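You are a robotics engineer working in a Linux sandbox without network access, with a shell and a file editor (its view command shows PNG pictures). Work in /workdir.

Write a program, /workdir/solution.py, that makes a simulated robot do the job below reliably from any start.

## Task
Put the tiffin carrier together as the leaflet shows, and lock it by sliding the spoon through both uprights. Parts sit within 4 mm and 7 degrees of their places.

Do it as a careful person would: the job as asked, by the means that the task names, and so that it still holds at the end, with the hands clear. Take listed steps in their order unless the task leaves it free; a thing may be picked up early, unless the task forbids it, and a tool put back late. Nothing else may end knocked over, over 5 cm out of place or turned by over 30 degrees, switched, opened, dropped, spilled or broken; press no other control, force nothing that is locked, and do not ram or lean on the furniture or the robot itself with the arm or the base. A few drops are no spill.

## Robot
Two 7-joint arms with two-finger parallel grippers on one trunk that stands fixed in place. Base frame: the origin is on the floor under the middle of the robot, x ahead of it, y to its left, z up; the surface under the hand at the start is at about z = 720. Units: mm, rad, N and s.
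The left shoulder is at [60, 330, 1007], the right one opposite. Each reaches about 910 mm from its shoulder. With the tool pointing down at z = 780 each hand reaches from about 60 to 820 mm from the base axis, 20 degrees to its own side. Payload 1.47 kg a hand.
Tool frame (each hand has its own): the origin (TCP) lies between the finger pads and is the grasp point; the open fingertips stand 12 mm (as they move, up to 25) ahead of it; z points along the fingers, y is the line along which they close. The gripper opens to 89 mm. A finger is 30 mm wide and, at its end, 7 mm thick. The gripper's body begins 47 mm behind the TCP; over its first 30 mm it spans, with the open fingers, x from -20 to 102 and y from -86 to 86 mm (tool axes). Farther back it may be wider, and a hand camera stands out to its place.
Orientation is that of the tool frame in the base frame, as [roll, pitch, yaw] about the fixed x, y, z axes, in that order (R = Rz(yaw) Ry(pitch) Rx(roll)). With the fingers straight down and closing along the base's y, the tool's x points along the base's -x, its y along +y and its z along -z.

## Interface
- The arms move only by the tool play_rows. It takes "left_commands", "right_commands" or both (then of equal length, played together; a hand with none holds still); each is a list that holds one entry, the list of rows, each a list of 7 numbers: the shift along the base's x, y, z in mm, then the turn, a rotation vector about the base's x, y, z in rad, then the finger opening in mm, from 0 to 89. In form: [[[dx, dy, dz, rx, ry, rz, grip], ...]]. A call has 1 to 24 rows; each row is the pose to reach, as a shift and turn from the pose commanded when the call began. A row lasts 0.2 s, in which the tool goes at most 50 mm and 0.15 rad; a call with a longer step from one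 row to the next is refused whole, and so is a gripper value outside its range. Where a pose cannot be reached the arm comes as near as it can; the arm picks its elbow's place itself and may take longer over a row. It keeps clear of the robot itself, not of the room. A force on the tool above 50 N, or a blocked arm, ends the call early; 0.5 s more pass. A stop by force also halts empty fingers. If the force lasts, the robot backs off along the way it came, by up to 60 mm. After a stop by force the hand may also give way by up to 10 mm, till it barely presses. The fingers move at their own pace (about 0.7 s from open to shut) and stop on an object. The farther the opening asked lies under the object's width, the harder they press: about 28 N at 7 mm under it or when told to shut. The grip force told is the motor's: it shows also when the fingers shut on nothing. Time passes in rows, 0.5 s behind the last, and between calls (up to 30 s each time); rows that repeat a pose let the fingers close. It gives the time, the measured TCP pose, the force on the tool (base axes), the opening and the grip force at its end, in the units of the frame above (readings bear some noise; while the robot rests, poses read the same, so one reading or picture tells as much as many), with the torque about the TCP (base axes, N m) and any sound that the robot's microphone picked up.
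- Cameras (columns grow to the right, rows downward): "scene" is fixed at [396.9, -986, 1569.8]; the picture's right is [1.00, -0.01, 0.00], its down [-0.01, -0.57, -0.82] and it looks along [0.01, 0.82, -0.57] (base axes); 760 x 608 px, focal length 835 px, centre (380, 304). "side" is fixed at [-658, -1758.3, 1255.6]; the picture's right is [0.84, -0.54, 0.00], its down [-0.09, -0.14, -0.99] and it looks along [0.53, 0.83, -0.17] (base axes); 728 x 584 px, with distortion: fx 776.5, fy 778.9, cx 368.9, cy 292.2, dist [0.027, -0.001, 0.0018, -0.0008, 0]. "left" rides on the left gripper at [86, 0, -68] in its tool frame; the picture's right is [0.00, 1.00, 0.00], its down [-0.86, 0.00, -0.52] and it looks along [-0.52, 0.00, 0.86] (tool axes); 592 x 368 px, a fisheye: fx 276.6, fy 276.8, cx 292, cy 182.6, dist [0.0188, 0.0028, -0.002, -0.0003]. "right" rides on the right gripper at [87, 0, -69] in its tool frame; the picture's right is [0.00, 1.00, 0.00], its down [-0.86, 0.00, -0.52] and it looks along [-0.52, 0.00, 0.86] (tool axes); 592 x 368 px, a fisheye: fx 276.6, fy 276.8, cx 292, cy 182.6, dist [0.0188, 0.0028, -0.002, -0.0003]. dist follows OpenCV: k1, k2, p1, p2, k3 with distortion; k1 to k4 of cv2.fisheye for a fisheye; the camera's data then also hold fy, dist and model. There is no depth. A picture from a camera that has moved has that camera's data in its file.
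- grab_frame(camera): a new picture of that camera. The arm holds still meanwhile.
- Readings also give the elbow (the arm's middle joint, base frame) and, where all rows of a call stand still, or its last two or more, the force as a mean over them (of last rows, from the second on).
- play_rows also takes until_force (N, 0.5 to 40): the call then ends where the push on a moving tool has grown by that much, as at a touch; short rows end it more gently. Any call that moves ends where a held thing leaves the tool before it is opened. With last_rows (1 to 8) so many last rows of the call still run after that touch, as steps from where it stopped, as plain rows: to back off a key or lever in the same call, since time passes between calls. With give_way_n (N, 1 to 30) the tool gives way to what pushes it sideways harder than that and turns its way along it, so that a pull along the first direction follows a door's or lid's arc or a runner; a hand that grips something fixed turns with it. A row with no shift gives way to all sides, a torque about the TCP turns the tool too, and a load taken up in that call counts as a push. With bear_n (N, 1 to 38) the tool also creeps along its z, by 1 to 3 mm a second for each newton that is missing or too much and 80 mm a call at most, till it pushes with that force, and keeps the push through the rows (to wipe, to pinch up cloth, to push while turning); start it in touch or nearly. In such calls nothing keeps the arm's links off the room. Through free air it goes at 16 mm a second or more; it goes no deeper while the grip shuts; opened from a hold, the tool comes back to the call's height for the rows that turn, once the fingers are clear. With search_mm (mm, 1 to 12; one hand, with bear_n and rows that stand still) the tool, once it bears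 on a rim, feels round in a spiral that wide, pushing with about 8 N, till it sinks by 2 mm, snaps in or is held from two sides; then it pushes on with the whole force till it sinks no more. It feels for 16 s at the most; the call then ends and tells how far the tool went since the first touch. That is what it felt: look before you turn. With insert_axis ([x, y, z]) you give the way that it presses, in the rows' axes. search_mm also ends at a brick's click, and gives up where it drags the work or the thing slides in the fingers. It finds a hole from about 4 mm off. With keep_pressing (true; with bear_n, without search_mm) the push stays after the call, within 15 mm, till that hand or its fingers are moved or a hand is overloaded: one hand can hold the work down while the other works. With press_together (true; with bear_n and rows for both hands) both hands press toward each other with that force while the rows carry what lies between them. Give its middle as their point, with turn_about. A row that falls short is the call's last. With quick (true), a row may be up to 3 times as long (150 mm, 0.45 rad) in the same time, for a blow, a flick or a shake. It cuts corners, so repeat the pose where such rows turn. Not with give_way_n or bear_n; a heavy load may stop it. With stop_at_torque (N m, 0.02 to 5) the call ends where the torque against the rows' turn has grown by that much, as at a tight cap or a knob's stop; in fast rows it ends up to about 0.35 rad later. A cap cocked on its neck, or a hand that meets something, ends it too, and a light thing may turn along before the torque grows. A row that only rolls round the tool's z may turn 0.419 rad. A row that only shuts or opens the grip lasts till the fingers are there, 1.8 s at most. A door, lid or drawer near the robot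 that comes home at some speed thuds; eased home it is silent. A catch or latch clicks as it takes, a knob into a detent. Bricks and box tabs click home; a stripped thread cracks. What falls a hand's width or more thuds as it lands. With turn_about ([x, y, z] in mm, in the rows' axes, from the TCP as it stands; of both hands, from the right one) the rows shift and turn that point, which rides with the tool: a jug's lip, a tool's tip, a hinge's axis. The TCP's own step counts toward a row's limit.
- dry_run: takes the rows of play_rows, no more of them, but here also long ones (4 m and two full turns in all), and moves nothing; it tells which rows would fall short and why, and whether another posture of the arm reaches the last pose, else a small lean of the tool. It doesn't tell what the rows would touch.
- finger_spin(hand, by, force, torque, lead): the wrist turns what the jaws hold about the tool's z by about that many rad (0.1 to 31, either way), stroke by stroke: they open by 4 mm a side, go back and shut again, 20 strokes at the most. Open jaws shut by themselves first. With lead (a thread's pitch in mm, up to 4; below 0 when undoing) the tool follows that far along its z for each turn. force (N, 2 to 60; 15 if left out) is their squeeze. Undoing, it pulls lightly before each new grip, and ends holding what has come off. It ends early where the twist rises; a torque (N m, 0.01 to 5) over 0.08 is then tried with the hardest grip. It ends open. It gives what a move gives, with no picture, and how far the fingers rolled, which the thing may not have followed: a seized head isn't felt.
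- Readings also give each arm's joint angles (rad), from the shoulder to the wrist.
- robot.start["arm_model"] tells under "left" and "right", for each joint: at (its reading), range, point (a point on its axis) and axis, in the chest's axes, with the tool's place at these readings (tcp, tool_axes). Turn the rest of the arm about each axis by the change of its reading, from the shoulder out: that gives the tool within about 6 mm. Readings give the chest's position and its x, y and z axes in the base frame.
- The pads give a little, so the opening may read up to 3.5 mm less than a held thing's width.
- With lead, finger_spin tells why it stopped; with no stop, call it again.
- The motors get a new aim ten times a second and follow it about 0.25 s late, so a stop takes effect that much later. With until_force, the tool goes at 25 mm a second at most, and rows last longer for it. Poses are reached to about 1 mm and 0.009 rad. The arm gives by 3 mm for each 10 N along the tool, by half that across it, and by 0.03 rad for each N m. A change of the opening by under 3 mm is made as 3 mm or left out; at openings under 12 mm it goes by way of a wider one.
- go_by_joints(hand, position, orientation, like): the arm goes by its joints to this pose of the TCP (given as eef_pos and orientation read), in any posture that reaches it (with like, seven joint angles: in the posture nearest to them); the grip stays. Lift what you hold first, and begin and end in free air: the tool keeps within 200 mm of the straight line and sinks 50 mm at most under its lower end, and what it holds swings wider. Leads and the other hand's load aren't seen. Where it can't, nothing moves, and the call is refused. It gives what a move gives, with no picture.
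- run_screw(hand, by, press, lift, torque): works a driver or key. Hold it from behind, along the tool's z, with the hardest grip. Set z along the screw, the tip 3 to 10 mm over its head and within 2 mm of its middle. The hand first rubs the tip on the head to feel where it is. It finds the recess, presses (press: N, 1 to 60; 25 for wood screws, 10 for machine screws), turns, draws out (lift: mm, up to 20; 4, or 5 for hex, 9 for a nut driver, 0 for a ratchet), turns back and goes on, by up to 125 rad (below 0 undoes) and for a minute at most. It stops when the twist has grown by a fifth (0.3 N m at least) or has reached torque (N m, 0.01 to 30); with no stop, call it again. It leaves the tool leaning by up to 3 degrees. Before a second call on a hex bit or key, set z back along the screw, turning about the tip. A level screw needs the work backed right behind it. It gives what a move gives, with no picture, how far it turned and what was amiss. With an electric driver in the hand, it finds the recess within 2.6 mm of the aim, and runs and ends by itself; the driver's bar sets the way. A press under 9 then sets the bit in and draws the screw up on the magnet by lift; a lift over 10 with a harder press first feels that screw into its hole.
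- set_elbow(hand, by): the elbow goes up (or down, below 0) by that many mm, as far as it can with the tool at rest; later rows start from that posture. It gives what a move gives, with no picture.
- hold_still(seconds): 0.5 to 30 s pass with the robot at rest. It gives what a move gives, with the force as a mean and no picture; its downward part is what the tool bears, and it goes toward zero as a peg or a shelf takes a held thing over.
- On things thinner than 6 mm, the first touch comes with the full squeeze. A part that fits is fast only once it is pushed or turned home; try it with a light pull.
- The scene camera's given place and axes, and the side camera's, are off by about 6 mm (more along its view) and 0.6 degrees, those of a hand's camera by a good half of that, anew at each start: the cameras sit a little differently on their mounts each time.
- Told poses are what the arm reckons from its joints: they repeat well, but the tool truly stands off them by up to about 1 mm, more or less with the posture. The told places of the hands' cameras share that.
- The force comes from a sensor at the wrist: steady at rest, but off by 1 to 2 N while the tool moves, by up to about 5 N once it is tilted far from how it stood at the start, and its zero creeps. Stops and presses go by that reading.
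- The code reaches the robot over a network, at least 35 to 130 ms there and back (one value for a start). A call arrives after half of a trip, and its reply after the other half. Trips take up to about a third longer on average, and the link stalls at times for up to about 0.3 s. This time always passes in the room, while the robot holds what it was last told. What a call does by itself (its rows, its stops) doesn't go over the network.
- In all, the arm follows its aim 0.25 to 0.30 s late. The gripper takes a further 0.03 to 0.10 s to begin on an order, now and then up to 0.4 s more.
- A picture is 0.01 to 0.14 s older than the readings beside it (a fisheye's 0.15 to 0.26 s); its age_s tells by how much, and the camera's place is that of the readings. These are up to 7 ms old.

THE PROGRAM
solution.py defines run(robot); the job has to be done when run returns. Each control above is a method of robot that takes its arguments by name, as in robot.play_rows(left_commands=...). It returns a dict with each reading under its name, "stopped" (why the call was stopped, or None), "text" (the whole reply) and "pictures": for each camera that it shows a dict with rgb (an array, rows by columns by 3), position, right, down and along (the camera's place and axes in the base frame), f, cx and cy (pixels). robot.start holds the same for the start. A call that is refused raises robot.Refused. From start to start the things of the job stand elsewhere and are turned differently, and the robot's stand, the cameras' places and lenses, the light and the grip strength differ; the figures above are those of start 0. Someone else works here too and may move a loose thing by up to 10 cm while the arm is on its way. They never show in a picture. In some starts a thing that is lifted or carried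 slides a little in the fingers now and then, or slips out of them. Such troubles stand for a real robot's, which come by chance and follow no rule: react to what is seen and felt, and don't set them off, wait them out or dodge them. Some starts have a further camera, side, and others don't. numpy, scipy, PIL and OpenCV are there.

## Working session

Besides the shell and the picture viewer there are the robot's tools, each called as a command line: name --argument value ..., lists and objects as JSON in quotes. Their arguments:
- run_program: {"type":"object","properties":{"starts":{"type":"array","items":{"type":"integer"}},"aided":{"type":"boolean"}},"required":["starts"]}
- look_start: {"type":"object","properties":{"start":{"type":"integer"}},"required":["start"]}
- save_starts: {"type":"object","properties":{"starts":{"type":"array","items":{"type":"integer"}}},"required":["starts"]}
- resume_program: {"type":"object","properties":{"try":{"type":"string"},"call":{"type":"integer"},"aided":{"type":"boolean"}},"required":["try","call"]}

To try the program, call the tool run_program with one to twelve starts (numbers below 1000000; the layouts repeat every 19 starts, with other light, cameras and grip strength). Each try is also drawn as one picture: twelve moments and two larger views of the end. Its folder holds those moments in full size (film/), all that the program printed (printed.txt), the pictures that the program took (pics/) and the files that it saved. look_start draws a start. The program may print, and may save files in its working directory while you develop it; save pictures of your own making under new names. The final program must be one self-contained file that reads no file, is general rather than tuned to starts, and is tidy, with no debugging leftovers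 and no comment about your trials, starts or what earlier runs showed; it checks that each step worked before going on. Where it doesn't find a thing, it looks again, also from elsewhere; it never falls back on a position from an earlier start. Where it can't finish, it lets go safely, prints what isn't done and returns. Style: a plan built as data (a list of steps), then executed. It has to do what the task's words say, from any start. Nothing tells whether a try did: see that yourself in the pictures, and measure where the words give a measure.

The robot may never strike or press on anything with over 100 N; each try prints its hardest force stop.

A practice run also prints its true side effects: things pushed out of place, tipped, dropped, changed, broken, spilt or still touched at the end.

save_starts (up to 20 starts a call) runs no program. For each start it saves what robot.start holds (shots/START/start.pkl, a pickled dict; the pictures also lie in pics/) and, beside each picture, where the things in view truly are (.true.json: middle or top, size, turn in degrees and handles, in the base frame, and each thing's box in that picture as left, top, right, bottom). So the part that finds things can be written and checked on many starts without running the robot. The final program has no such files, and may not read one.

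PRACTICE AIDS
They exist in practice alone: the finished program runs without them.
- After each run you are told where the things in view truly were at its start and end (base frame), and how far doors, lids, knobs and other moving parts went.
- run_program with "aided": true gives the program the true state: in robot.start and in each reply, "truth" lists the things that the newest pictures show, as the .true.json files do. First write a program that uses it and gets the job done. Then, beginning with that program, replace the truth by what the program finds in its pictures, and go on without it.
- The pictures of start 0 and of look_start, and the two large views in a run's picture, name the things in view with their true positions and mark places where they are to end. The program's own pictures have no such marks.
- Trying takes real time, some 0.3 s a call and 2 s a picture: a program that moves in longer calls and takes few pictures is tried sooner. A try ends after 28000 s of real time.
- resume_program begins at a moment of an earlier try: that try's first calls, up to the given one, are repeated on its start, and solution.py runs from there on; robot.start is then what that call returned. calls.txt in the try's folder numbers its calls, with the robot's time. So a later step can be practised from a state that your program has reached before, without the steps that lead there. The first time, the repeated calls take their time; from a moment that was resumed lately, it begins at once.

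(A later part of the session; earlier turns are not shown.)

```bash
cd /workdir; sed -n '/STEP spoon/,$p' runs/016_start116/log.txt | cut -c1-215 | head -150
```

```text
238 558s ######## STEP spoon
239 566s    TRUE spoon at [530.0 201.0 744.0 -90.0 0.0] [741.0, 747.0] tool [300 560 1060] w 44.0
240 566s === grasp spoon right [77.3 0.0 6.0] [-0.15 -0.00 -0.99] [0.99 -0.00 -0.15] twin 0
245 584s spot spoon [70] True 1:0.80[0.81 0.76]120 1:0.35[0.42 0.26]111 0:0.80[0.81 0.75]120 last 0.80[0.81 0.75]120 [530.9 200.4 745.6] -90.0 err [0.9 -0.6 -0.0] yaw -0.0 tilt 0.0/0
248 590s spot spoon [71] True  last 0.78[0.76 0.74]84 [530.6 200.9 745.6] -90.0 err [0.6 -0.1 -0.0] yaw 0.0 tilt 0.0/0
251 595s    TRUE spoon in tool [-75.9 0.4 19.1 0.1 0.0] [766.0, 772.0] tool [530 123 776] w 26.4
252 595s hold [72] spoon kept 0.78[0.81 0.70]72 slid 0.79[0.81 0.72]72 NEW [-76.0 -0.1 17.7] [-0.1 -8.6 -0.0] w 26.4 err [0.4 -0.1 -0.2] yaw -0.1 tilt 0.2/0
253 598s play_rows stopped in row 10 (right hand): the held thing left the tool; the comm ['heard: thud'] [529.7 123.6 990.5] F [0.10 0.20 -0.50] w 0.0
253 598s    TRUE spoon in tool [11.9 33.7 269.7 -7.9 4.0] [716.0, 727.0] tool [530 124 990] w 0.0
253 598s PRINT Setback: the spoon has left the fingers.
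254 599s    TRUE spoon at [497.0 153.0 722.0 -98.0 1.0] [717.0, 726.0] tool [530 124 991] w 45.6
264 614s spot spoon [73, 74, 75, 76] True 1:0.35[0.31 0.40]496 1:0.69[0.64 0.74]477 3:0.23[0.19 0.29]359 5:0.69[0.64 0.75]478 0:0.10[0.09 0.10]489 last 0.10[0.09 0.10]489 [496.9 151.3 722.5] -98.0 err [-0.1 -1.7 -1.
269 643s spot spoon [77, 78] True 1:0.47[0.51 0.40]225 1:0.74[0.71 0.74]214 5:0.75[0.74 0.73]213 0:0.75[0.73 0.74]213 last 0.75[0.73 0.74]213 [496.7 151.3 723.3] -98.1 err [-0.3 -1.7 -0.3] yaw -0.1 tilt 1.2/1
269 643s home spoon False [-68.28 253.43 0.42] TRULY [-50.6 186.2 3.6] yaw -24 tilt 1
270 643s === grasp spoon left [30.0 -0.0 25.0] [0.00 0.00 -1.00] [-1.00 0.00 0.00] twin 0
275 667s spot spoon [79] True 1:0.57[0.62 0.49]144 1:0.80[0.83 0.73]157 0:0.79[0.83 0.71]155 last 0.79[0.83 0.71]155 [495.9 150.1 723.6] -97.9 err [-1.1 -2.8 -0.0] yaw 0.1 tilt 0.5/1
278 674s spot spoon [80] True  last 0.77[0.77 0.73]157 [496.3 150.8 724.0] -98.1 err [-0.7 -2.2 0.4] yaw -0.1 tilt 0.2/1
280 678s play_rows stopped in row 10 (left hand): the force on the tool changed by as muc [] [492.0 121.4 745.3] F [0.10 0.60 0.40] w 24.0
283 682s    TRUE spoon in tool [31.3 -0.3 23.9 179.8 1.0] [741.0, 750.0] tool [492 121 769] w 8.0
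284 682s hold [81] spoon kept 0.69[0.74 0.50]93 slid 0.69[0.74 0.51]93 NEW [29.7 -0.0 20.9] [-0.8 -0.1 -179.9] w 8.0 err [0.1 -1.7 1.4] yaw 0.3 tilt 0.5/1
286 682s dry right hand would fall short: row 3 (row 3: the arm would meet the other arm; short by 17.0 mm and 0.0 rad; no clear posture reaches the last pose from here; it does with the tool turned by [-0.227, 0.
289 685s play_rows stopped in row 7 (left hand): the held thing left the tool; the comman ['heard: thud'] [491.7 120.9 988.8] F [0.60 -0.20 -0.20] w 0.0
289 685s    TRUE spoon in tool [27.7 2.7 265.8 -160.2 180.0] [720.0, 726.0] tool [492 121 989] w 0.0
289 685s meet raised []
289 685s tell_side raised []
289 685s PRINT Setback: the spoon has left the fingers.
290 687s    TRUE spoon at [498.0 148.0 723.0 -78.0 180.0] [720.0, 726.0] tool [492 121 989] w 24.0
301 708s spot spoon [82, 83, 84, 85] True 1:0.29[0.40 0.22]465 1:0.71[0.72 0.68]441 5:0.77[0.72 0.81]440 0:0.16[0.23 0.11]433 last 0.16[0.23 0.11]433 [497.7 146.6 721.4] -77.5 err [-0.3 -1.4 -3.2] yaw 0.5 tilt 1.3/1
306 731s spot spoon [86, 87] True 1:0.41[0.59 0.29]226 1:0.79[0.82 0.74]214 5:0.84[0.84 0.82]214 0:0.84[0.84 0.81]214 last 0.84[0.84 0.81]214 [498.2 146.4 720.5] -77.7 err [0.2 -1.6 -4.1] yaw 0.3 tilt 1.1/180
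306 731s home spoon False [-63.15 255.38 0.06] TRULY [-45.6 185.8 4.6] yaw -4 tilt 180
307 731s === grasp spoon left [-70.0 -0.0 25.0] [0.00 0.00 -1.00] [-1.00 0.00 0.00] twin 0
312 753s spot spoon [88] True 1:0.41[0.43 0.35]171 1:0.70[0.62 0.75]158 0:0.76[0.69 0.78]139 last 0.76[0.69 0.78]139 [498.2 146.9 720.6] -78.0 err [0.2 -1.1 -4.0] yaw 0.0 tilt 1.3/180
315 759s spot spoon [89] True  last 0.49[0.70 0.16]121 [499.2 146.6 720.6] -76.6 err [1.2 -1.4 -4.0] yaw 1.4 tilt 0.4/180
317 762s play_rows stopped in row 6 (left hand): the force on the tool changed by as much [] [483.6 214.2 745.4] F [0.40 0.20 0.10] w 24.0
320 767s    TRUE spoon in tool [-68.3 -0.1 21.8 179.8 180.0] [744.0, 750.0] tool [482 214 769] w 8.0
321 767s hold [90] spoon kept 0.50[0.65 0.00]56 slid 0.57[0.66 0.21]67 NEW [-70.4 0.1 24.2] [-0.1 -0.0 -179.9] w 8.0 err [0.7 -2.0 -4.0] yaw 0.3 tilt 0.2/180
324 773s    TRUE spoon in tool [-68.0 -0.4 22.1 -179.6 152.0] [1043.0, 1061.0] tool [526 185 1072] w 8.0
325 776s    TRUE spoon in tool [-68.5 -0.5 28.9 -176.2 135.0] [1068.0, 1104.0] tool [550 167 1107] w 8.0
326 782s    TRUE spoon in tool [-52.9 -5.5 110.0 4.1 135.0] [1068.0, 1104.0] tool [428 73 1167] w 88.8
327 782s === meet True ('left', '[550 167 1107]', 'z', '[0.00 -0.71 -0.70]', 'x', '[1.00 0.00 0.00]') ('right', '[428 73 1168]', 'z', '[0.01 0.71 -0.70]', 'x', '[-1.00 0.00 -0.01]')
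329 782s hold [91, 92] spoon kept 0.15[0.44 0.06]177 slid 0.48[0.48 0.45]198 NEW [-69.3 5.8 30.8] [7.4 8.1 -175.3] w 8.0 err [-0.7 -6.8 1.9] yaw 2.7 tilt 39.9/135
330 788s    TRUE spoon in tool [688.2 65.6 -28.4 103.9 135.0] [1068.0, 1104.0] tool [299 -520 1060] w 88.8
331 789s === side ['0.50[0.49 0.46]119', '0.62[0.59 0.59]118'] err [-0.9 -4.8 4.3] yaw 2.7 tilt 140.1/135
331 789s === put down False [499.2 146.6 720.6]
334 796s    TRUE spoon in tool [-68.5 -0.3 29.7 179.2 169.0] [1062.0, 1084.0] tool [524 42 1100] w 8.0
335 802s    TRUE spoon in tool [-66.8 1.1 41.2 167.4 112.0] [1067.0, 1099.0] tool [496 -90 1094] w 8.0
336 804s    TRUE spoon in tool [-66.2 0.7 41.4 166.4 96.0] [1075.0, 1112.0] tool [489 -125 1092] w 8.0
337 810s    TRUE spoon in tool [-79.6 -2.9 97.3 -17.5 97.0] [1075.0, 1112.0] tool [651 -246 1090] w 88.8
338 811s === meet True ('left', '[489 -125 1092]', 'z', '[0.09 -0.99 -0.09]', 'x', '[-0.99 -0.08 -0.08]') ('right', '[651 -245 1090]', 'z', '[-0.15 0.99 -0.00]', 'x', '[0.99 0.15 -0.00]')
340 811s hold [93, 94] spoon kept 0.17[0.26 0.10]193 slid 0.38[0.40 0.32]180 NEW [-70.4 -0.8 18.4] [-1.1 -176.3 -9.5] w 8.0 err [1.9 24.6 3.9] yaw 17.0 tilt 88.8/97
341 816s    TRUE spoon in tool [-85.2 3.9 41.2 -25.7 97.0] [1075.0, 1112.0] tool [651 -176 1106] w 46.0
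343 816s hold [95, 96] spoon kept 0.13[0.32 0.06]167 slid 0.42[0.58 0.29]129 NEW [-66.5 1.1 42.3] [-3.0 166.6 13.1] w 8.0 err [0.6 0.8 -0.5] yaw 0.8 tilt 87.0/97
344 820s    TRUE spoon in tool [-75.9 -0.6 18.4 -9.4 97.0] [1075.0, 1111.0] tool [634 -179 1096] w 46.0
346 823s    TRUE spoon in tool [-66.2 0.8 41.5 166.4 97.0] [1075.0, 1111.0] tool [488 -125 1092] w 24.0
347 828s    TRUE spoon in tool [666.8 -228.1 -6.8 79.6 97.0] [1075.0, 1110.0] tool [316 501 1063] w 24.0
348 830s    TRUE spoon in tool [752.9 -133.5 -33.3 71.3 97.0] [1075.0, 1110.0] tool [300 560 1059] w 24.0
349 830s hold [97] spoon kept 0.43[0.62 0.28]73 slid 0.68[0.63 0.66]77 NEW [-76.8 0.4 17.5] [10.0 -9.0 1.2] w 26.0 err [-0.6 -0.4 -0.7] yaw 0.4 tilt 97.0/97
349 830s === handed over True right err [-0.6 -0.4 -0.7] yaw 0.4 tilt 97.0/97
350 832s    TRUE spoon in tool [-76.1 -1.0 19.1 -9.4 97.0] [1075.0, 1110.0] tool [634 -179 1095] w 26.0
351 832s hold [98] spoon kept 0.68[0.63 0.67]77 slid 0.68[0.63 0.67]77  [-76.8 0.4 17.5] [10.0 -9.0 1.2] w 26.0 err [-0.4 -0.1 -1.1] yaw 0.4 tilt 97.1/97
353 840s    TRUE spoon in tool [-76.3 0.2 18.8 -2.5 24.0] [1012.0, 1038.0] tool [516 59 1035] w 26.0
354 842s    TRUE spoon in tool [-75.5 -0.4 18.9 1.3 1.0] [1004.0, 1011.0] tool [475 138 1014] w 26.0
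355 842s hold [99] spoon kept 0.47[0.33 0.64]77 slid 0.51[0.37 0.66]77  [-76.8 0.4 17.5] [10.0 -9.0 1.2] w 26.0 err [-0.8 0.9 0.0] yaw 0.7 tilt 0.0/1
356 846s    TRUE spoon in tool [-75.8 -0.6 18.7 1.3 5.0] [1003.0, 1013.0] tool [237 17 1015] w 25.6
357 846s hold [100] spoon kept 0.47[0.62 0.33]76 slid 0.65[0.64 0.60]76  [-76.8 0.4 17.5] [10.0 -9.0 1.2] w 25.6 err [-0.9 0.6 -0.2] yaw 0.7 tilt 0.1/5
357 846s spot carrier [100] True 1:0.53[0.60 0.47]705 0:0.53[0.60 0.47]705 last 0.53[0.60 0.47]705 [332.5 53.9 720.0] 105.8 err [0.5 0.9 0.0] yaw -0.2 tilt 0.0/0
357 846s spot carrier [99, 100] True  last 0.51[0.55 0.47]1364 [332.4 53.3 720.0] 105.7 err [0.4 0.3 0.0] yaw -0.3 tilt 0.0/0
357 846s align 0.41[0.16 0.49]189 [331.9 53.0] 105.3 err [-0.1 -0.0 0.0] yaw -0.7 tilt 0.0/0
359 865s    TRUE spoon in tool [-75.9 -1.0 19.2 1.7 9.0] [895.0, 908.0] tool [401 -198 908] w 24.8
362 872s    TRUE spoon in tool [-93.3 182.0 224.3 -98.2 9.0] [890.0, 904.0] tool [497 123 1030] w 88.8
363 872s watcher [497.6 123.0 1030.0] 23 0.63[0.66 0.60]671 [0.6 0.4 0.9 0.0 0.0 0.0]
365 872s hold [102, 103] spoon kept 0.41[0.57 0.28]157 slid 0.54[0.57 0.47]158 NEW [-78.2 -0.2 19.5] [16.7 -9.9 1.4] w 24.8 err [-1.2 2.9 -1.7] yaw -0.0 tilt 6.7/9
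365 872s check [102, 103] 0.61[0.63 0.59]796 [0.2 0.1]
365 872s align 0.52[0.38 0.53]216 [332.1 53.0] 105.5 err [0.1 0.1 0.0] yaw -0.5 tilt 0.0/0
366 878s    TRUE spoon in tool [-75.6 -1.5 19.1 2.3 3.0] [894.0, 902.0] tool [404 -200 904] w 24.8
367 880s hold_still  [] [404.1 -199.9 903.8] F [0.50 0.00 -0.10] w 24.8
368 884s    TRUE spoon in tool [-73.5 0.5 24.4 5.3 74.0] [866.0, 919.0] tool [399 -182 904] w 5.6
368 884s PRINT Setback: the spoon has left the fingers.
369 885s play_rows  ['heard: thud'] [398.9 -181.8 903.6] F [0.10 -0.20 0.00] w 46.0
369 885s    TRUE spoon at [385.0 -117.0 722.0 -71.0 1.0] [717.0, 726.0] tool [399 -182 904] w 46.0
380 907s spot spoon [104, 105, 106, 107] True 1:0.35[0.43 0.28]468 1:0.70[0.70 0.69]452 5:0.72[0.72 0.71]453 0:0.25[0.38 0.18]462 last 0.25[0.38 0.18]462 [384.7 -118.0 722.5] -70.5 err [-0.3 -1.0 -1.1] yaw 0.5 tilt 
384 929s spot spoon [108, 109] True 1:0.48[0.49 0.44]199 1:0.68[0.70 0.64]199 5:0.73[0.77 0.66]198 0:0.71[0.75 0.63]199 last 0.71[0.75 0.63]199 [384.8 -118.2 724.0] -70.8 err [-0.2 -1.2 0.4] yaw 0.2 tilt 0.1/1
384 929s home spoon False [161.25 171.71 0.06] TRULY [178.0 4.1 3.6] yaw 3 tilt 1
386 938s === grasp spoon left [-30.0 0.0 25.0] [0.00 -0.00 -1.00] [1.00 0.00 0.00] twin 0
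390 954s spot spoon [110] True 1:0.52[0.60 0.41]167 1:0.79[0.74 0.79]165 0:0.76[0.75 0.72]165 last 0.76[0.75 0.72]165 [385.1 -118.3 722.5] -70.7 err [0.1 -1.3 -1.1] yaw 0.3 tilt 0.0/1
393 960s spot spoon [111] True  last 0.79[0.73 0.79]166 [385.0 -118.1 722.4] -70.7 err [-0.0 -1.0 -1.2] yaw 0.3 tilt 0.3/1
395 964s play_rows stopped in row 7 (left hand): the force on the tool changed by as much [] [375.3 -90.0 745.1] F [0.10 0.10 0.00] w 23.6
398 968s    TRUE spoon in tool [27.8 -0.1 22.8 -0.4 1.0] [741.0, 750.0] tool [375 -90 769] w 8.0
399 968s hold [112] spoon kept 0.83[0.79 0.81]116 slid 0.83[0.79 0.81]116 NEW [29.5 -0.2 22.2] [-0.3 -0.1 0.1] w 8.0 err [0.6 -1.5 -1.0] yaw 0.5 tilt 0.3/1
402 974s    TRUE spoon in tool [27.8 -0.4 26.0 -1.9 36.0] [1051.0, 1079.0] tool [498 -124 1086] w 8.0
403 976s    TRUE spoon in tool [28.3 -0.5 25.8 -1.6 45.0] [1072.0, 1102.0] tool [531 -134 1106] w 8.0
404 982s    TRUE spoon in tool [-51.9 3.8 110.1 -2.4 45.0] [1072.0, 1102.0] tool [611 -228 1168] w 88.8
404 982s === meet True ('left', '[531 -134 1106]', 'z', '[-0.00 -0.70 -0.71]', 'x', '[1.00 -0.01 0.00]') ('right', '[611 -228 1168]', 'z', '[-0.00 0.70 -0.71]', 'x', '[1.00 0.01 0.00]')
406 982s hold [113, 114] spoon kept 0.40[0.54 0.30]225 slid 0.74[0.66 0.81]271 NEW [29.1 -0.3 25.5] [-3.5 1.5 0.0] w 8.0 err [0.7 -0.1 -0.7] yaw 0.6 tilt 48.1/45
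407 987s    TRUE spoon in tool [405.8 192.9 -25.1 -82.1 45.0] [1072.0, 1102.0] tool [299 -520 1060] w 88.8
407 987s === side ['0.46[0.64 0.31]110', '0.15[0.63 0.04]111'] err [0.7 -0.1 -0.7] yaw 0.6 tilt 48.1/45
408 992s    TRUE spoon in tool [28.1 -0.2 26.3 -0.2 2.0] [987.0, 999.0] tool [528 214 1019] w 8.0
409 994s    TRUE spoon in tool [27.9 0.4 26.6 -0.3 4.0] [982.0, 995.0] tool [528 230 1014] w 8.0
411 1004s    TRUE spoon in tool [28.0 -0.2 28.7 0.7 6.0] [769.0, 794.0] tool [528 231 810] w 8.0
413 1011s play_rows stopped in row 6 (left hand): the held thing left the tool; the comman [] [528.2 230.7 771.4] F [0.60 0.00 0.00] w 0.0
413 1011s    TRUE spoon in tool [28.1 -0.9 28.1 -0.3 0.0] [741.0, 747.0] tool [528 231 771] w 0.0
413 1011s put_down raised []
413 1011s PRINT Setback: the spoon has left the fingers.
414 1012s    TRUE spoon at [524.0 203.0 745.0 -84.0 9.0] [739.0, 750.0] tool [529 230 773] w 24.0
415 1015s    TRUE spoon at [524.0 203.0 744.0 -84.0 0.0] [741.0, 747.0] tool [528 231 1013] w 24.0
424 1030s spot spoon [115, 116, 117, 118] True 1:0.80[0.83 0.76]444 1:0.39[0.48 0.32]418 5:0.80[0.82 0.77]443 0:0.44[0.31 0.72]432 last 0.44[0.31 0.72]432 [524.0 201.4 745.6] -84.0 err [0.0 -1.6 0.0] yaw 0.0 tilt 0.
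429 1056s spot spoon [119, 120] True 1:0.79[0.78 0.76]225 1:0.52[0.60 0.43]213 5:0.79[0.79 0.75]225 0:0.78[0.78 0.76]225 last 0.78[0.78 0.76]225 [524.3 201.6 746.2] -84.0 err [0.3 -1.4 0.6] yaw 0.0 tilt 0.1/0
429 1056s home spoon False [-109.54 270.07 0.17] TRULY [-91.3 225.9 25.6] yaw -10 tilt 0
430 1056s === grasp spoon left [-30.0 -0.0 25.0] [0.00 0.00 -1.00] [-1.00 0.00 0.00] twin 0
435 1077s spot spoon [121] True 1:0.82[0.84 0.75]165 1:0.52[0.55 0.45]140 0:0.83[0.86 0.76]166 last 0.83[0.86 0.76]166 [524.3 202.4 746.7] -83.9 err [0.3 -0.6 1.1] yaw 0.1 tilt 0.0/0
438 1083s spot spoon [122] True  last 0.83[0.77 0.85]170 [524.2 202.8 747.5] -84.1 err [0.2 -0.1 1.9] yaw -0.1 tilt 0.6/0
442 1093s    TRUE spoon in tool [-30.2 -0.3 14.3 -180.0 0.0] [766.0, 772.0] tool [521 233 784] w 7.6
443 1093s hold [123] spoon kept 0.59[0.68 0.21]87 slid 0.60[0.70 0.21]86 NEW [-30.2 -0.0 11.3] [1.7 -0.1 180.0] w 7.6 err [0.3 0.0 1.5] yaw -0.0 tilt 0.3/0
446 1099s    TRUE spoon in tool [-29.8 0.3 13.9 -179.9 13.0] [1019.0, 1031.0] tool [523 124 1039] w 7.6
447 1104s    TRUE spoon in tool [-30.3 0.1 13.9 -180.0 32.0] [1052.0, 1072.0] tool [527 -34 1074] w 7.6
448 1108s    TRUE spoon in tool [-30.2 0.2 14.4 -179.3 45.0] [1076.0, 1100.0] tool [530 -142 1099] w 7.6
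449 1113s    TRUE spoon in tool [-50.9 3.1 110.1 0.2 45.0] [1076.0, 1100.0] tool [611 -228 1168] w 88.8
449 1113s === meet True ('left', '[530 -142 1099]', 'z', '[-0.02 -0.71 -0.71]', 'x', '[-1.00 0.01 0.01]') ('right', '[611 -228 1168]', 'z', '[-0.00 0.70 -0.71]', 'x', '[1.00 -0.00 -0.00]')
451 1113s hold [124, 125] spoon kept 0.75[0.73 0.73]191 slid 0.75[0.73 0.74]190 NEW [-30.3 0.0 12.2] [-1.2 0.8 -179.9] w 7.6 err [0.1 0.3 0.6] yaw -0.1 tilt 45.5/45
452 1118s    TRUE spoon in tool [407.1 192.5 -28.3 -80.0 45.0] [1076.0, 1100.0] tool [300 -520 1060] w 88.8
452 1118s === side ['0.67[0.72 0.58]100', '0.15[0.54 0.05]101'] err [0.1 0.3 0.6] yaw -0.1 tilt 45.5/45
453 1123s    TRUE spoon in tool [-30.2 0.1 20.0 176.3 28.0] [1025.0, 1066.0] tool [530 12 1064] w 8.0
454 1126s play_rows stopped in row 8 (left hand): the held thing left the tool; the comman ['heard: thud'] [530.4 67.1 1050.3] F [0.70 0.40 0.20] w 0.0
454 1126s    TRUE spoon in tool [-9.5 64.8 325.3 172.2 3.0] [717.0, 727.0] tool [530 67 1050] w 0.0
454 1126s put_down raised []
454 1126s PRINT Setback: the spoon has left the fingers.
455 1127s    TRUE spoon at [550.0 110.0 722.0 143.0 1.0] [717.0, 726.0] tool [531 67 1051] w 24.0
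465 1144s spot spoon [126, 127, 128, 129] True 1:0.39[0.45 0.33]488 1:0.73[0.66 0.81]461 5:0.74[0.67 0.81]459 0:0.10[0.08 0.11]493 last 0.10[0.08 0.11]493 [549.4 110.9 722.5] 143.3 err [-0.6 0.9 -1.1] yaw 0.3 tilt 0
469 1167s spot spoon [130, 131] True 1:0.45[0.45 0.41]196 1:0.72[0.66 0.76]195 5:0.75[0.71 0.75]195 0:0.74[0.70 0.76]195 last 0.74[0.70 0.76]195 [549.0 110.5 723.8] 142.9 err [-1.0 0.5 0.2] yaw -0.1 tilt 0.4/1
469 1167s home spoon False [-20.60 282.65 0.65] TRULY [5.3 225.3 3.6] yaw 37 tilt 1
470 1167s === grasp spoon left [-30.0 -0.0 25.0] [0.00 0.00 -1.00] [-1.00 0.00 0.00] twin 0
474 1186s spot spoon [132] True 1:0.45[0.45 0.41]185 1:0.51[0.66 0.37]165 0:0.72[0.73 0.66]166 last 0.72[0.73 0.66]166 [548.9 110.7 723.2] 143.2 err [-1.1 0.7 -0.4] yaw 0.2 tilt 0.8/1
477 1192s spot spoon [133] True  last 0.74[0.67 0.79]171 [549.3 110.5 723.2] 143.2 err [-0.7 0.5 -0.4] yaw 0.2 tilt 1.5/1
479 1196s play_rows stopped in row 7 (left hand): the force on the tool changed by as much [] [573.7 92.2 745.3] F [0.70 0.30 0.10] w 24.0
482 1201s    TRUE spoon in tool [-29.6 -0.3 24.3 179.9 1.0] [741.0, 750.0] tool [574 93 770] w 8.0
483 1201s hold [134] spoon kept 0.62[0.76 0.21]90 slid 0.62[0.76 0.21]90 NEW [-30.1 -0.0 22.8] [-0.6 -0.2 -179.8] w 8.0 err [-0.6 0.1 -0.0] yaw 0.3 tilt 2.0/1
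486 1204s play_rows stopped in row 11 (left hand): the held thing left the tool; the comma ['heard: thud'] [568.4 68.5 1024.0] F [0.40 0.20 0.00] w 0.0
486 1204s    TRUE spoon in tool [-241.7 81.2 300.2 -141.4 19.0] [715.0, 733.0] tool [568 68 1024] w 0.0
486 1204s meet raised []
486 1204s tell_side raised []
486 1204s PRINT Setback: the spoon has left the fingers.
487 1206s    TRUE spoon at [370.0 228.0 722.0 168.0 1.0] [717.0, 726.0] tool [569 69 1024] w 24.0
497 1222s spot spoon [135, 136, 137, 138] True 1:0.39[0.43 0.35]412 1:0.71[0.70 0.71]384 3:0.27[0.24 0.24]194 5:0.71[0.71 0.69]388 0:0.09[0.08 0.09]492 last 0.09[0.08 0.09]492 [368.2 228.6 722.5] 167.5 err [-1.8 0.6
501 1242s spot spoon [139, 140] True 1:0.47[0.45 0.47]194 1:0.72[0.66 0.75]193 5:0.76[0.71 0.79]194 0:0.74[0.71 0.74]194 last 0.74[0.71 0.74]194 [369.4 228.2 724.0] 167.3 err [-0.6 0.2 0.4] yaw -0.7 tilt 0.4/1
501 1242s home spoon False [140.85 190.65 1.08] TRULY [-157.7 84.8 3.6] yaw 62 tilt 1
502 1242s === grasp spoon left [-30.0 -0.0 25.0] [0.00 0.00 -1.00] [-1.00 0.00 0.00] twin 0
506 1261s spot spoon [141] True 1:0.52[0.52 0.48]184 1:0.69[0.67 0.66]163 0:0.70[0.71 0.65]166 last 0.70[0.71 0.65]166 [368.8 228.4 723.2] 167.7 err [-1.2 0.4 -0.4] yaw -0.3 tilt 0.7/1
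509 1267s spot spoon [142] True  last 0.74[0.69 0.74]170 [368.4 228.3 722.4] 167.7 err [-1.6 0.3 -1.2] yaw -0.3 tilt 2.0/1
511 1271s play_rows stopped in row 6 (left hand): the force on the tool changed by as much [] [398.4 221.5 745.6] F [0.60 0.30 -0.20] w 24.0
514 1275s    TRUE spoon in tool [-29.4 -0.1 24.6 -179.8 1.0] [741.0, 750.0] tool [399 222 770] w 8.0
```

```bash
cd /workdir && sed -n '/STEP shallow/,$p' runs/016_start120/log.txt | cut -c1-215 | head -75
```

```text
124 299s ######## STEP shallow tin
125 304s    TRUE shallow tin at [878.0 177.0 741.0 -108.0 0.0] [720.0, 762.0] tool [300 -520 1060] w 36.0
126 304s === grasp shallow tin left [0.0 51.0 36.0] [0.00 -0.30 -0.96] [1.00 0.00 0.00] twin 0
131 322s spot shallow tin [37] True 1:0.62[0.66 0.57]218 0:0.65[0.67 0.60]219 last 0.65[0.67 0.60]219 [877.6 176.2 720.0] 71.6 err [-0.4 -0.8 0.0] yaw -0.4 tilt 0.0/0
134 328s spot shallow tin [38] True  last 0.69[0.73 0.62]205 [877.6 176.3 720.0] 71.4 err [-0.4 -0.7 0.0] yaw -0.6 tilt 0.0/0
136 331s    TRUE shallow tin at [879.0 176.0 754.0 -109.0 17.0] [718.0, 790.0] tool [829 192 755] w 4.8
137 333s    TRUE shallow tin in tool [-0.2 49.2 16.2 179.4 17.0] [744.0, 816.0] tool [829 193 781] w 4.8
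138 333s hold [39] shallow tin kept 0.44[0.43 0.41]195 slid 0.70[0.78 0.61]194 NEW [0.4 49.6 36.5] [0.1 -0.3 -0.3] w 4.8 err [0.3 0.4 0.8] yaw 0.4 tilt 17.1/17
139 335s play_rows stopped in row 6 (left hand): the held thing left the tool; the comman [] [812.9 195.0 904.6] F [0.60 -0.40 -0.30] w 0.0
139 335s    TRUE shallow tin in tool [0.3 41.0 184.2 -179.6 0.0] [720.0, 762.0] tool [813 195 905] w 0.0
139 335s PRINT Setback: the shallow tin has left the fingers.
140 336s    TRUE shallow tin at [902.0 165.0 741.0 -108.0 0.0] [720.0, 762.0] tool [813 195 905] w 36.0
151 356s spot shallow tin [40, 41, 42, 43] True 1:0.64[0.72 0.56]564 0:0.13[0.20 0.10]588 last 0.13[0.20 0.10]588 [901.9 164.7 720.0] 71.4 err [-0.1 -0.3 -0.0] yaw -0.6 tilt 0.0/0
155 361s spot shallow tin [44, 45] True 1:0.69[0.72 0.65]291 0:0.70[0.72 0.66]290 last 0.70[0.72 0.66]290 [902.0 164.2 719.2] 71.8 err [-0.0 -1.0 -0.8] yaw -0.2 tilt 0.5/0
155 361s home shallow tin False [-106.53 367.01 1.14] TRULY [305.7 203.0 0.0] yaw -65 tilt 0
156 361s dry left hand would fall short: row 2, 3, 4 (row 2: the arm is stretched; short by 47.0 mm and 0.995 rad; another posture of the arm reaches the last pose)
157 361s === grasp shallow tin left [0.0 51.0 45.0] [0.00 -0.52 -0.85] [1.00 0.00 0.00] twin 0
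161 374s spot shallow tin [46] True 1:0.66[0.68 0.62]222 0:0.68[0.70 0.63]221 last 0.68[0.70 0.63]221 [902.3 164.3 719.4] 72.0 err [0.1 -0.8 -0.6] yaw -0.0 tilt 0.8/0
164 380s spot shallow tin [47] True  last 0.74[0.78 0.69]199 [901.5 164.6 720.2] 71.8 err [-0.5 -0.6 0.2] yaw -0.2 tilt 0.3/0
166 383s    TRUE shallow tin at [908.0 162.0 766.0 -109.0 31.0] [720.0, 811.0] tool [853 180 765] w 4.8
167 384s    TRUE shallow tin in tool [0.5 49.6 29.2 179.0 31.0] [745.0, 836.0] tool [853 180 790] w 4.8
168 384s hold [48] shallow tin kept 0.33[0.28 0.37]192 slid 0.75[0.77 0.71]194 NEW [-0.1 49.6 49.7] [-0.0 0.5 -0.6] w 4.8 err [-0.4 -0.2 0.5] yaw 0.2 tilt 31.2/31
169 387s play_rows stopped in row 7 (left hand): the held thing left the tool; the comman ['heard: thud'] [853.5 180.3 948.3] F [0.90 -0.30 -0.20] w 0.0
169 387s    TRUE shallow tin in tool [-2.0 -21.3 229.9 -179.0 0.0] [720.0, 762.0] tool [854 180 948] w 0.0
169 387s PRINT Setback: the shallow tin has left the fingers.
170 388s    TRUE shallow tin at [950.0 148.0 741.0 -107.0 0.0] [720.0, 762.0] tool [854 180 948] w 36.0
181 408s spot shallow tin [49, 50, 51, 52] True 1:0.61[0.69 0.54]510 0:0.17[0.24 0.12]533 last 0.17[0.24 0.12]533 [950.4 147.7 720.0] 72.4 err [0.4 -0.3 -0.0] yaw -0.6 tilt 0.0/0
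185 413s spot shallow tin [53, 54] True 1:0.66[0.71 0.59]269 0:0.65[0.72 0.58]269 last 0.65[0.72 0.58]269 [951.4 147.1 719.8] 72.8 err [1.2 -1.0 -0.2] yaw -0.2 tilt 0.5/0
185 413s home shallow tin False [-105.84 418.65 1.12] TRULY [352.4 223.3 0.0] yaw -64 tilt 0
186 413s dry left hand would fall short: row 2, 3, 4 (row 2: the arm is stretched; short by 62.0 mm and 1.047 rad; another posture of the arm reaches the last pose)
187 413s === grasp shallow tin left [0.0 51.0 45.0] [0.00 -0.68 -0.73] [1.00 0.00 0.00] twin 0
191 427s spot shallow tin [55] True 1:0.68[0.73 0.61]218 0:0.69[0.74 0.62]219 last 0.69[0.74 0.62]219 [950.4 147.8 719.8] 73.1 err [0.3 -0.4 -0.2] yaw 0.1 tilt 0.6/0
193 431s play_rows stopped in row 7 (left hand): the force on the tool changed by as much [] [901.6 161.6 793.7] F [0.90 0.10 -0.30] w 36.0
193 431s    TRUE shallow tin at [954.0 147.0 741.0 -107.0 0.0] [720.0, 762.0] tool [902 162 794] w 36.0
193 431s PRINT Setback: something is in the left hand's way.
204 452s spot shallow tin [56, 57, 58, 59] True 1:0.62[0.69 0.55]517 0:0.62[0.68 0.55]518 last 0.62[0.68 0.55]518 [954.8 145.9 719.3] 72.2 err [0.6 -0.9 -0.7] yaw -0.8 tilt 0.8/0
208 457s spot shallow tin [60, 61] True 1:0.65[0.71 0.58]262 0:0.65[0.72 0.58]262 last 0.65[0.72 0.58]262 [955.3 145.7 719.1] 72.8 err [1.1 -1.3 -0.9] yaw -0.2 tilt 0.6/0
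208 457s home shallow tin False [-106.60 422.76 1.12] TRULY [356.0 225.3 0.0] yaw -64 tilt 0
208 457s choose_grasp raised []
208 457s PRINT Setback: the shallow tin cannot be reached.
219 476s spot shallow tin [62, 63, 64, 65] True 1:0.61[0.68 0.55]518 0:0.61[0.68 0.55]518 last 0.61[0.68 0.55]518 [955.0 146.1 718.8] 72.5 err [0.9 -0.9 -1.2] yaw -0.5 tilt 0.3/0
223 481s spot shallow tin [66, 67] True 1:0.65[0.72 0.57]261 0:0.66[0.73 0.58]263 last 0.66[0.73 0.58]263 [955.8 146.0 718.8] 73.1 err [1.5 -1.1 -1.2] yaw 0.1 tilt 0.7/0
223 481s home shallow tin False [-106.86 423.16 1.12] TRULY [356.0 225.3 0.0] yaw -64 tilt 0
223 481s choose_grasp raised []
223 481s PRINT Setback: the shallow tin cannot be reached.
234 500s spot shallow tin [68, 69, 70, 71] True 1:0.61[0.70 0.54]516 0:0.62[0.70 0.55]516 last 0.62[0.70 0.55]516 [955.3 146.2 718.4] 72.8 err [1.1 -0.9 -1.6] yaw -0.2 tilt 0.6/0
238 505s spot shallow tin [72, 73] True 1:0.62[0.72 0.53]266 0:0.63[0.73 0.53]265 last 0.63[0.73 0.53]265 [955.8 146.2 718.3] 73.1 err [1.6 -1.0 -1.7] yaw 0.1 tilt 0.6/0
238 505s home shallow tin False [-107.34 423.21 1.12] TRULY [356.0 225.3 0.0] yaw -64 tilt 0
238 505s choose_grasp raised []
238 505s PRINT Setback: the shallow tin cannot be reached.
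249 524s spot shallow tin [74, 75, 76, 77] True 1:0.62[0.69 0.56]516 0:0.62[0.69 0.56]516 last 0.62[0.69 0.56]516 [955.3 146.2 718.6] 72.6 err [1.1 -0.9 -1.5] yaw -0.4 tilt 0.3/0
253 529s spot shallow tin [78, 79] True 1:0.63[0.71 0.54]265 0:0.63[0.72 0.54]265 last 0.63[0.72 0.54]265 [955.4 145.4 718.6] 72.9 err [1.3 -1.7 -1.4] yaw -0.1 tilt 0.4/0
253 529s home shallow tin False [-107.11 422.97 1.12] TRULY [356.0 225.3 0.0] yaw -64 tilt 0
253 529s choose_grasp raised []
253 529s PRINT Setback: the shallow tin cannot be reached.
264 548s spot shallow tin [80, 81, 82, 83] True 1:0.63[0.71 0.55]517 0:0.63[0.73 0.55]517 last 0.63[0.73 0.55]517 [955.3 146.5 718.7] 72.8 err [1.2 -0.6 -1.3] yaw -0.2 tilt 0.4/0
268 553s spot shallow tin [84, 85] True 1:0.63[0.73 0.54]265 0:0.63[0.73 0.54]265 last 0.63[0.73 0.54]265 [955.8 146.0 718.8] 72.9 err [1.6 -1.1 -1.2] yaw -0.1 tilt 0.6/0
268 553s home shallow tin False [-106.90 423.20 1.12] TRULY [356.0 225.3 0.0] yaw -64 tilt 0
268 553s choose_grasp raised []
268 553s PRINT Setback: the shallow tin cannot be reached.
279 572s spot shallow tin [86, 87, 88, 89] True 1:0.62[0.70 0.55]517 0:0.62[0.71 0.55]517 last 0.62[0.71 0.55]517 [955.5 146.4 718.8] 72.8 err [1.3 -0.6 -1.2] yaw -0.2 tilt 0.5/0
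283 577s spot shallow tin [90, 91] True 1:0.63[0.71 0.55]266 0:0.63[0.72 0.54]265 last 0.63[0.72 0.54]265 [955.9 145.6 719.0] 72.8 err [1.8 -1.5 -1.0] yaw -0.2 tilt 0.5/0
283 577s home shallow tin False [-106.68 423.42 1.12] TRULY [356.0 225.3 0.0] yaw -64 tilt 0
283 577s choose_grasp raised []
283 577s PRINT Setback: the shallow tin cannot be reached.
294 597s spot shallow tin [92, 93, 94, 95] True 1:0.63[0.70 0.56]517 0:0.63[0.70 0.56]518 last 0.63[0.70 0.56]518 [955.0 146.3 718.8] 73.0 err [0.8 -0.8 -1.2] yaw -0.0 tilt 0.4/0
298 601s spot shallow tin [96, 97] True 1:0.65[0.73 0.56]266 0:0.64[0.73 0.56]265 last 0.64[0.73 0.56]265 [955.3 146.3 718.9] 73.0 err [1.2 -0.9 -1.1] yaw 0.0 tilt 0.6/0
298 601s home shallow tin False [-106.82 422.71 1.12] TRULY [356.0 225.3 0.0] yaw -64 tilt 0
298 601s choose_grasp raised []
298 601s PRINT Setback: the shallow tin cannot be reached.
309 620s spot shallow tin [98, 99, 100, 101] True 1:0.62[0.69 0.56]518 0:0.63[0.69 0.56]517 last 0.63[0.69 0.56]517 [955.2 146.0 718.7] 72.5 err [1.0 -1.1 -1.3] yaw -0.5 tilt 0.3/0
313 626s spot shallow tin [102, 103] True 1:0.63[0.72 0.55]266 0:0.63[0.72 0.54]265 last 0.63[0.72 0.54]265 [955.2 145.8 718.6] 73.1 err [1.1 -1.2 -1.4] yaw 0.1 tilt 0.4/0
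313 626s home shallow tin False [-107.09 422.65 1.12] TRULY [356.0 225.3 0.0] yaw -64 tilt 0
313 626s choose_grasp raised []
313 626s PRINT Setback: the shallow tin cannot be reached.
```

```bash
cd /workdir && sed -n '/STEP spoon/,$p' runs/016_start116/log.txt | cut -c1-200 | sed -n '151,200p'; grep -c . /dev/null; for f in runs/01[2346]_*/log.txt; do grep -H "spot spoon" $f | grep -E " 7(19|2[0-9])\.[0-9]\] " | grep -E "spoon \[[0-9]+, [0-9]+\]" | sed -E 's/runs.(.*).log.txt.*spoon (\[[0-9, ]*\]).* last/\1 \2/' ; done | awk '!s[$1 $7 int($6/5)]++' | head -60
```

```text
515 1275s hold [143] spoon kept 0.59[0.72 0.18]89 slid 0.61[0.72 0.21]89 NEW [-30.0 -0.0 23.3] [0.9 -0.1 -179.9] w 8.0 err [-0.6 0.1 -0.2] yaw -0.1 tilt 1.6/1
518 1278s play_rows stopped in row 5 (left hand): the held thing left the tool; the comman [] [398.1 221.3 918.7] F [0.60 0.40 -0.80] w 0.0
518 1278s    TRUE spoon in tool [-19.1 -4.5 197.4 -174.8 1.0] [717.0, 726.0] tool [398 221 919] w 0.0
518 1278s meet raised []
518 1278s tell_side raised []
518 1278s PRINT Setback: the spoon has left the fingers.
519 1279s    TRUE spoon at [374.0 231.0 722.0 173.0 1.0] [717.0, 726.0] tool [398 222 918] w 24.0
529 1296s spot spoon [144, 145, 146, 147] True 1:0.38[0.44 0.32]491 1:0.75[0.73 0.76]464 5:0.76[0.76 0.74]461 0:0.26[0.29 0.22]492 last 0.26[0.29 0.22]492 [373.6 231.0 722.5] 172.6 err [-0.4 -0.0 -1.1
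533 1316s spot spoon [148, 149] True 1:0.47[0.44 0.47]197 1:0.71[0.64 0.76]196 5:0.77[0.72 0.80]195 0:0.75[0.72 0.75]195 last 0.75[0.72 0.75]195 [373.6 230.7 724.1] 172.4 err [-0.5 -0.3 0.5] yaw -0.6 
533 1316s home spoon False [142.13 192.56 1.17] TRULY [-159.5 89.4 3.6] yaw 67 tilt 1
534 1316s === grasp spoon left [-30.0 -0.0 25.0] [0.00 0.00 -1.00] [-1.00 0.00 0.00] twin 0
538 1335s spot spoon [150] True 1:0.45[0.41 0.45]184 1:0.72[0.71 0.68]163 0:0.73[0.76 0.66]166 last 0.73[0.76 0.66]166 [372.8 231.2 723.5] 172.7 err [-1.2 0.2 -0.1] yaw -0.3 tilt 0.7/1
541 1341s spot spoon [151] True  last 0.73[0.68 0.73]172 [372.3 231.0 722.6] 172.8 err [-1.7 0.0 -1.0] yaw -0.2 tilt 1.8/1
543 1344s play_rows stopped in row 6 (left hand): the force on the tool changed by as much [] [402.8 227.4 745.9] F [0.50 0.30 -0.20] w 24.0
546 1349s    TRUE spoon in tool [-29.2 0.2 24.7 180.0 1.0] [741.0, 751.0] tool [403 228 770] w 8.0
547 1349s hold [152] spoon kept 0.59[0.67 0.20]89 slid 0.60[0.69 0.21]89 NEW [-30.6 -0.1 23.2] [-0.0 0.2 180.0] w 8.0 err [-1.4 0.5 -0.0] yaw -0.0 tilt 1.7/1
550 1355s    TRUE spoon in tool [-28.8 -0.0 24.3 -179.8 20.0] [1022.0, 1039.0] tool [458 73 1053] w 8.0
551 1360s    TRUE spoon in tool [-28.7 -0.3 24.5 179.8 45.0] [1076.0, 1101.0] tool [529 -134 1106] w 8.0
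553 1365s    TRUE spoon in tool [-52.6 1.8 110.3 -1.0 45.0] [1076.0, 1101.0] tool [612 -227 1168] w 88.8
553 1365s === meet True ('left', '[529 -134 1106]', 'z', '[0.01 -0.71 -0.71]', 'x', '[-1.00 -0.00 -0.00]') ('right', '[612 -227 1168]', 'z', '[-0.00 0.70 -0.71]', 'x', '[1.00 -0.00 -0.00]')
555 1365s hold [153, 154] spoon kept 0.79[0.77 0.76]193 slid 0.79[0.77 0.76]194 NEW [-29.3 0.1 23.0] [1.2 0.8 -179.8] w 8.0 err [-0.5 0.3 0.7] yaw 0.8 tilt 45.5/45
556 1371s    TRUE spoon in tool [407.3 192.6 -28.8 -81.2 45.0] [1076.0, 1101.0] tool [300 -520 1060] w 88.8
556 1371s === side ['0.66[0.76 0.54]100', '0.16[0.58 0.05]100'] err [-0.5 0.3 0.7] yaw 0.8 tilt 45.5/45
557 1374s play_rows stopped in row 13 (left hand): the held thing left the tool; the comma ['heard: thud'] [529.7 -55.2 1086.3] F [-0.10 0.50 -0.10] w 0.0
557 1374s    TRUE spoon in tool [-33.7 114.0 365.7 -149.4 2.0] [717.0, 727.0] tool [530 -55 1086] w 0.0
557 1374s put_down raised []
557 1374s PRINT Setback: the spoon has left the fingers.
558 1375s    TRUE spoon at [649.0 -86.0 722.0 89.0 1.0] [717.0, 726.0] tool [530 -55 1086] w 24.0
568 1391s spot spoon [155, 156, 157, 158] True 1:0.36[0.33 0.38]435 1:0.65[0.57 0.72]422 3:0.37[0.44 0.27]150 5:0.67[0.58 0.75]419 0:0.08[0.08 0.07]434 last 0.08[0.08 0.07]434 [649.3 -85.3 722.5] 89.2
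573 1419s spot spoon [159, 160] True 1:0.42[0.43 0.38]235 1:0.66[0.57 0.75]225 5:0.66[0.58 0.74]224 0:0.66[0.57 0.75]224 last 0.66[0.57 0.75]224 [648.4 -86.1 722.9] 89.1 err [-0.6 -0.1 -0.7] yaw 0.1 t
573 1419s home spoon False [-236.69 318.47 0.29] TRULY [221.0 266.4 3.6] yaw -17 tilt 1
573 1419s choose_grasp raised []
573 1419s PRINT Setback: the spoon cannot be reached.
584 1442s spot spoon [161, 162, 163, 164] True 1:0.32[0.28 0.34]376 1:0.61[0.52 0.72]437 5:0.61[0.52 0.74]446 0:0.61[0.52 0.72]437 last 0.61[0.52 0.72]437 [649.2 -85.9 722.1] 89.1 err [0.2 0.1 -1.5] y
588 1455s spot spoon [165, 166] True 1:0.41[0.42 0.38]235 1:0.66[0.57 0.75]225 5:0.67[0.59 0.74]225 0:0.66[0.58 0.75]225 last 0.66[0.58 0.75]225 [648.6 -86.2 722.8] 89.1 err [-0.4 -0.2 -0.8] yaw 0.1 t
588 1455s home spoon False [-236.83 318.64 0.29] TRULY [221.0 266.4 3.6] yaw -17 tilt 1
588 1455s choose_grasp raised []
588 1455s PRINT Setback: the spoon cannot be reached.
599 1479s spot spoon [167, 168, 169, 170] True 1:0.31[0.33 0.25]92 1:0.62[0.55 0.71]435 5:0.64[0.55 0.74]434 0:0.63[0.55 0.73]435 last 0.63[0.55 0.73]435 [648.9 -85.8 722.6] 89.2 err [-0.1 0.2 -1.0] y
603 1492s spot spoon [171, 172] True 1:0.39[0.38 0.37]234 1:0.42[0.29 0.71]225 5:0.65[0.58 0.70]225 0:0.64[0.57 0.72]224 last 0.64[0.57 0.72]224 [648.7 -86.2 723.6] 89.1 err [-0.3 -0.2 0.0] yaw 0.1 ti
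603 1492s home spoon False [-236.88 318.29 0.29] TRULY [221.0 266.4 3.6] yaw -17 tilt 1
603 1492s choose_grasp raised []
603 1492s PRINT Setback: the spoon cannot be reached.
614 1515s spot spoon [173, 174, 175, 176] True 1:0.29[0.26 0.30]374 1:0.62[0.52 0.73]426 5:0.62[0.51 0.76]415 0:0.62[0.52 0.74]426 last 0.62[0.52 0.74]426 [649.1 -85.8 722.9] 89.0 err [0.1 0.2 -0.7] y
618 1529s spot spoon [177, 178] True 1:0.41[0.41 0.39]236 1:0.66[0.56 0.76]225 5:0.67[0.58 0.76]224 0:0.66[0.57 0.75]224 last 0.66[0.57 0.75]224 [648.5 -86.0 722.8] 89.0 err [-0.5 0.0 -0.8] yaw 0.0 ti
618 1529s home spoon False [-236.59 318.62 0.29] TRULY [221.0 266.4 3.6] yaw -17 tilt 1
618 1529s choose_grasp raised []
618 1529s PRINT Setback: the spoon cannot be reached.
629 1552s spot spoon [179, 180, 181, 182] True 1:0.32[0.33 0.25]92 1:0.61[0.53 0.70]435 5:0.62[0.53 0.73]434 0:0.61[0.53 0.72]435 last 0.61[0.53 0.72]435 [648.9 -85.9 722.9] 89.1 err [-0.1 0.1 -0.7] y
633 1564s spot spoon [183, 184] True 1:0.37[0.36 0.36]236 1:0.43[0.29 0.75]223 5:0.67[0.58 0.76]223 0:0.66[0.57 0.75]223 last 0.66[0.57 0.75]223 [648.4 -86.4 723.0] 89.1 err [-0.6 -0.4 -0.6] yaw 0.1 t
0
runs/012_start34/log.txt:284 587s spot spoon [79, 80] True 0.72[0.74 0.68]221 0.55[0.53 0.55]230 [494.9 140.2 723.0] -111.9 err [-0.1 1.2 -3.6] yaw 0.1 tilt 0.0/2
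runs/012_start43/log.txt:279 597s spot spoon [79, 80] True 0.69[0.63 0.74]230 0.38[0.47 0.30]243 [554.4 222.3 723.0] -75.7 err [0.4 -0.7 -3.6] yaw 0.3 tilt 0.0/6
013_start0 [60, 61] 0.71[0.77 0.64]220 [587.6 178.5 722.5] 44.3 err [0.6 1.5 -1.1] yaw 0.3 tilt 0.0/1
013_start0 [71, 72] 0.64[0.63 0.62]200 [569.4 188.6 722.5] 134.6 err [-0.6 1.6 -1.1] yaw -0.4 tilt 0.0/1
013_start0 [79, 80] 0.61[0.57 0.62]200 [570.5 188.0 725.8] 134.7 err [0.5 1.0 2.2] yaw -0.3 tilt 0.1/1
013_start1 [38, 39] 0.74[0.81 0.65]228 [381.6 -192.1 722.5] 46.3 err [0.6 1.9 -1.1] yaw 0.3 tilt 0.0/1
013_start1 [49, 50] 0.68[0.66 0.68]233 [389.7 -196.9 722.5] 140.2 err [-1.3 2.1 -1.1] yaw 0.2 tilt 0.0/1
013_start2 [32, 33] 0.65[0.66 0.61]199 [496.1 -182.5 722.5] -140.3 err [1.1 -0.5 -1.1] yaw -0.3 tilt 0.0/1
013_start2 [43, 44] 0.74[0.82 0.64]226 [448.7 -174.5 722.5] -3.6 err [1.7 -0.5 -1.1] yaw 0.4 tilt 0.0/1
013_start3 [46, 47] 0.78[0.68 0.87]225 [376.1 -93.4 720.3] 55.1 err [0.0 0.5 -4.3] yaw 0.1 tilt 0.7/180
013_start4 [32, 33] 0.75[0.87 0.63]224 [484.5 -159.3 722.5] 2.3 err [0.5 -0.3 -1.1] yaw 0.3 tilt 0.0/1
013_start4 [43, 44] 0.66[0.63 0.67]208 [496.9 -177.5 724.8] 133.3 err [-0.1 1.5 1.2] yaw 0.3 tilt 0.7/1
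013_start6 [32, 33] 0.57[0.54 0.57]205 [711.6 -66.1 728.4] 178.2 err [2.6 -1.1 4.8] yaw 0.2 tilt 1.2/1
013_start6 [43, 44] 0.75[0.85 0.66]229 [445.8 139.8 724.2] 0.0 err [-0.2 -0.2 1.6] yaw 0.0 tilt 1.9/1
013_start6 [56, 57] 0.66[0.53 0.83]232 [706.6 387.2 720.8] 91.6 err [-0.4 1.2 -3.8] yaw 0.6 tilt 1.5/180
013_start6 [64, 65] 0.69[0.57 0.84]233 [710.1 387.0 722.2] 89.1 err [-0.9 -0.1 -2.4] yaw 0.1 tilt 2.1/180
013_start6 [72, 73] 0.68[0.56 0.83]236 [713.9 387.1 722.8] 85.4 err [-1.1 0.0 -1.8] yaw -0.6 tilt 2.6/180
013_start6 [96, 97] 0.70[0.59 0.85]234 [719.2 386.8 720.7] 80.7 err [-0.8 0.7 -3.9] yaw -0.3 tilt 1.7/180
013_start6 [104, 105] 0.71[0.60 0.85]235 [719.7 386.9 720.9] 80.6 err [-0.3 0.9 -3.7] yaw -0.4 tilt 1.8/180
013_start6 [128, 129] 0.75[0.64 0.86]235 [708.5 389.7 719.8] 78.4 err [-0.6 0.6 -4.8] yaw 0.4 tilt 1.6/180
013_start6 [137, 138] 0.85[0.83 0.84]230 [435.5 63.3 721.8] 12.5 err [-0.5 0.3 -2.8] yaw -0.5 tilt 0.9/180
016_start116 [77, 78] 0.75[0.73 0.74]213 [496.7 151.3 723.3] -98.1 err [-0.3 -1.7 -0.3] yaw -0.1 tilt 1.2/1
016_start116 [86, 87] 0.84[0.84 0.81]214 [498.2 146.4 720.5] -77.7 err [0.2 -1.6 -4.1] yaw 0.3 tilt 1.1/180
016_start116 [108, 109] 0.71[0.75 0.63]199 [384.8 -118.2 724.0] -70.8 err [-0.2 -1.2 0.4] yaw 0.2 tilt 0.1/1
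016_start116 [130, 131] 0.74[0.70 0.76]195 [549.0 110.5 723.8] 142.9 err [-1.0 0.5 0.2] yaw -0.1 tilt 0.4/1
016_start116 [139, 140] 0.74[0.71 0.74]194 [369.4 228.2 724.0] 167.3 err [-0.6 0.2 0.4] yaw -0.7 tilt 0.4/1
016_start116 [148, 149] 0.75[0.72 0.75]195 [373.6 230.7 724.1] 172.4 err [-0.5 -0.3 0.5] yaw -0.6 tilt 0.5/1
016_start116 [159, 160] 0.66[0.57 0.75]224 [648.4 -86.1 722.9] 89.1 err [-0.6 -0.1 -0.7] yaw 0.1 tilt 0.3/1
016_start116 [165, 166] 0.66[0.58 0.75]225 [648.6 -86.2 722.8] 89.1 err [-0.4 -0.2 -0.8] yaw 0.1 tilt 0.3/1
016_start116 [177, 178] 0.66[0.57 0.75]224 [648.5 -86.0 722.8] 89.0 err [-0.5 0.0 -0.8] yaw 0.0 tilt 0.5/1
016_start116 [183, 184] 0.66[0.57 0.75]223 [648.4 -86.4 723.0] 89.1 err [-0.6 -0.4 -0.6] yaw 0.1 tilt 0.5/1
016_start116 [201, 202] 0.67[0.58 0.75]225 [648.7 -86.6 722.5] 89.1 err [-0.3 -0.6 -1.1] yaw 0.1 tilt 0.2/1
016_start116 [219, 220] 0.64[0.56 0.72]225 [648.6 -86.3 723.3] 89.1 err [-0.4 -0.3 -0.3] yaw 0.1 tilt 0.1/1
```

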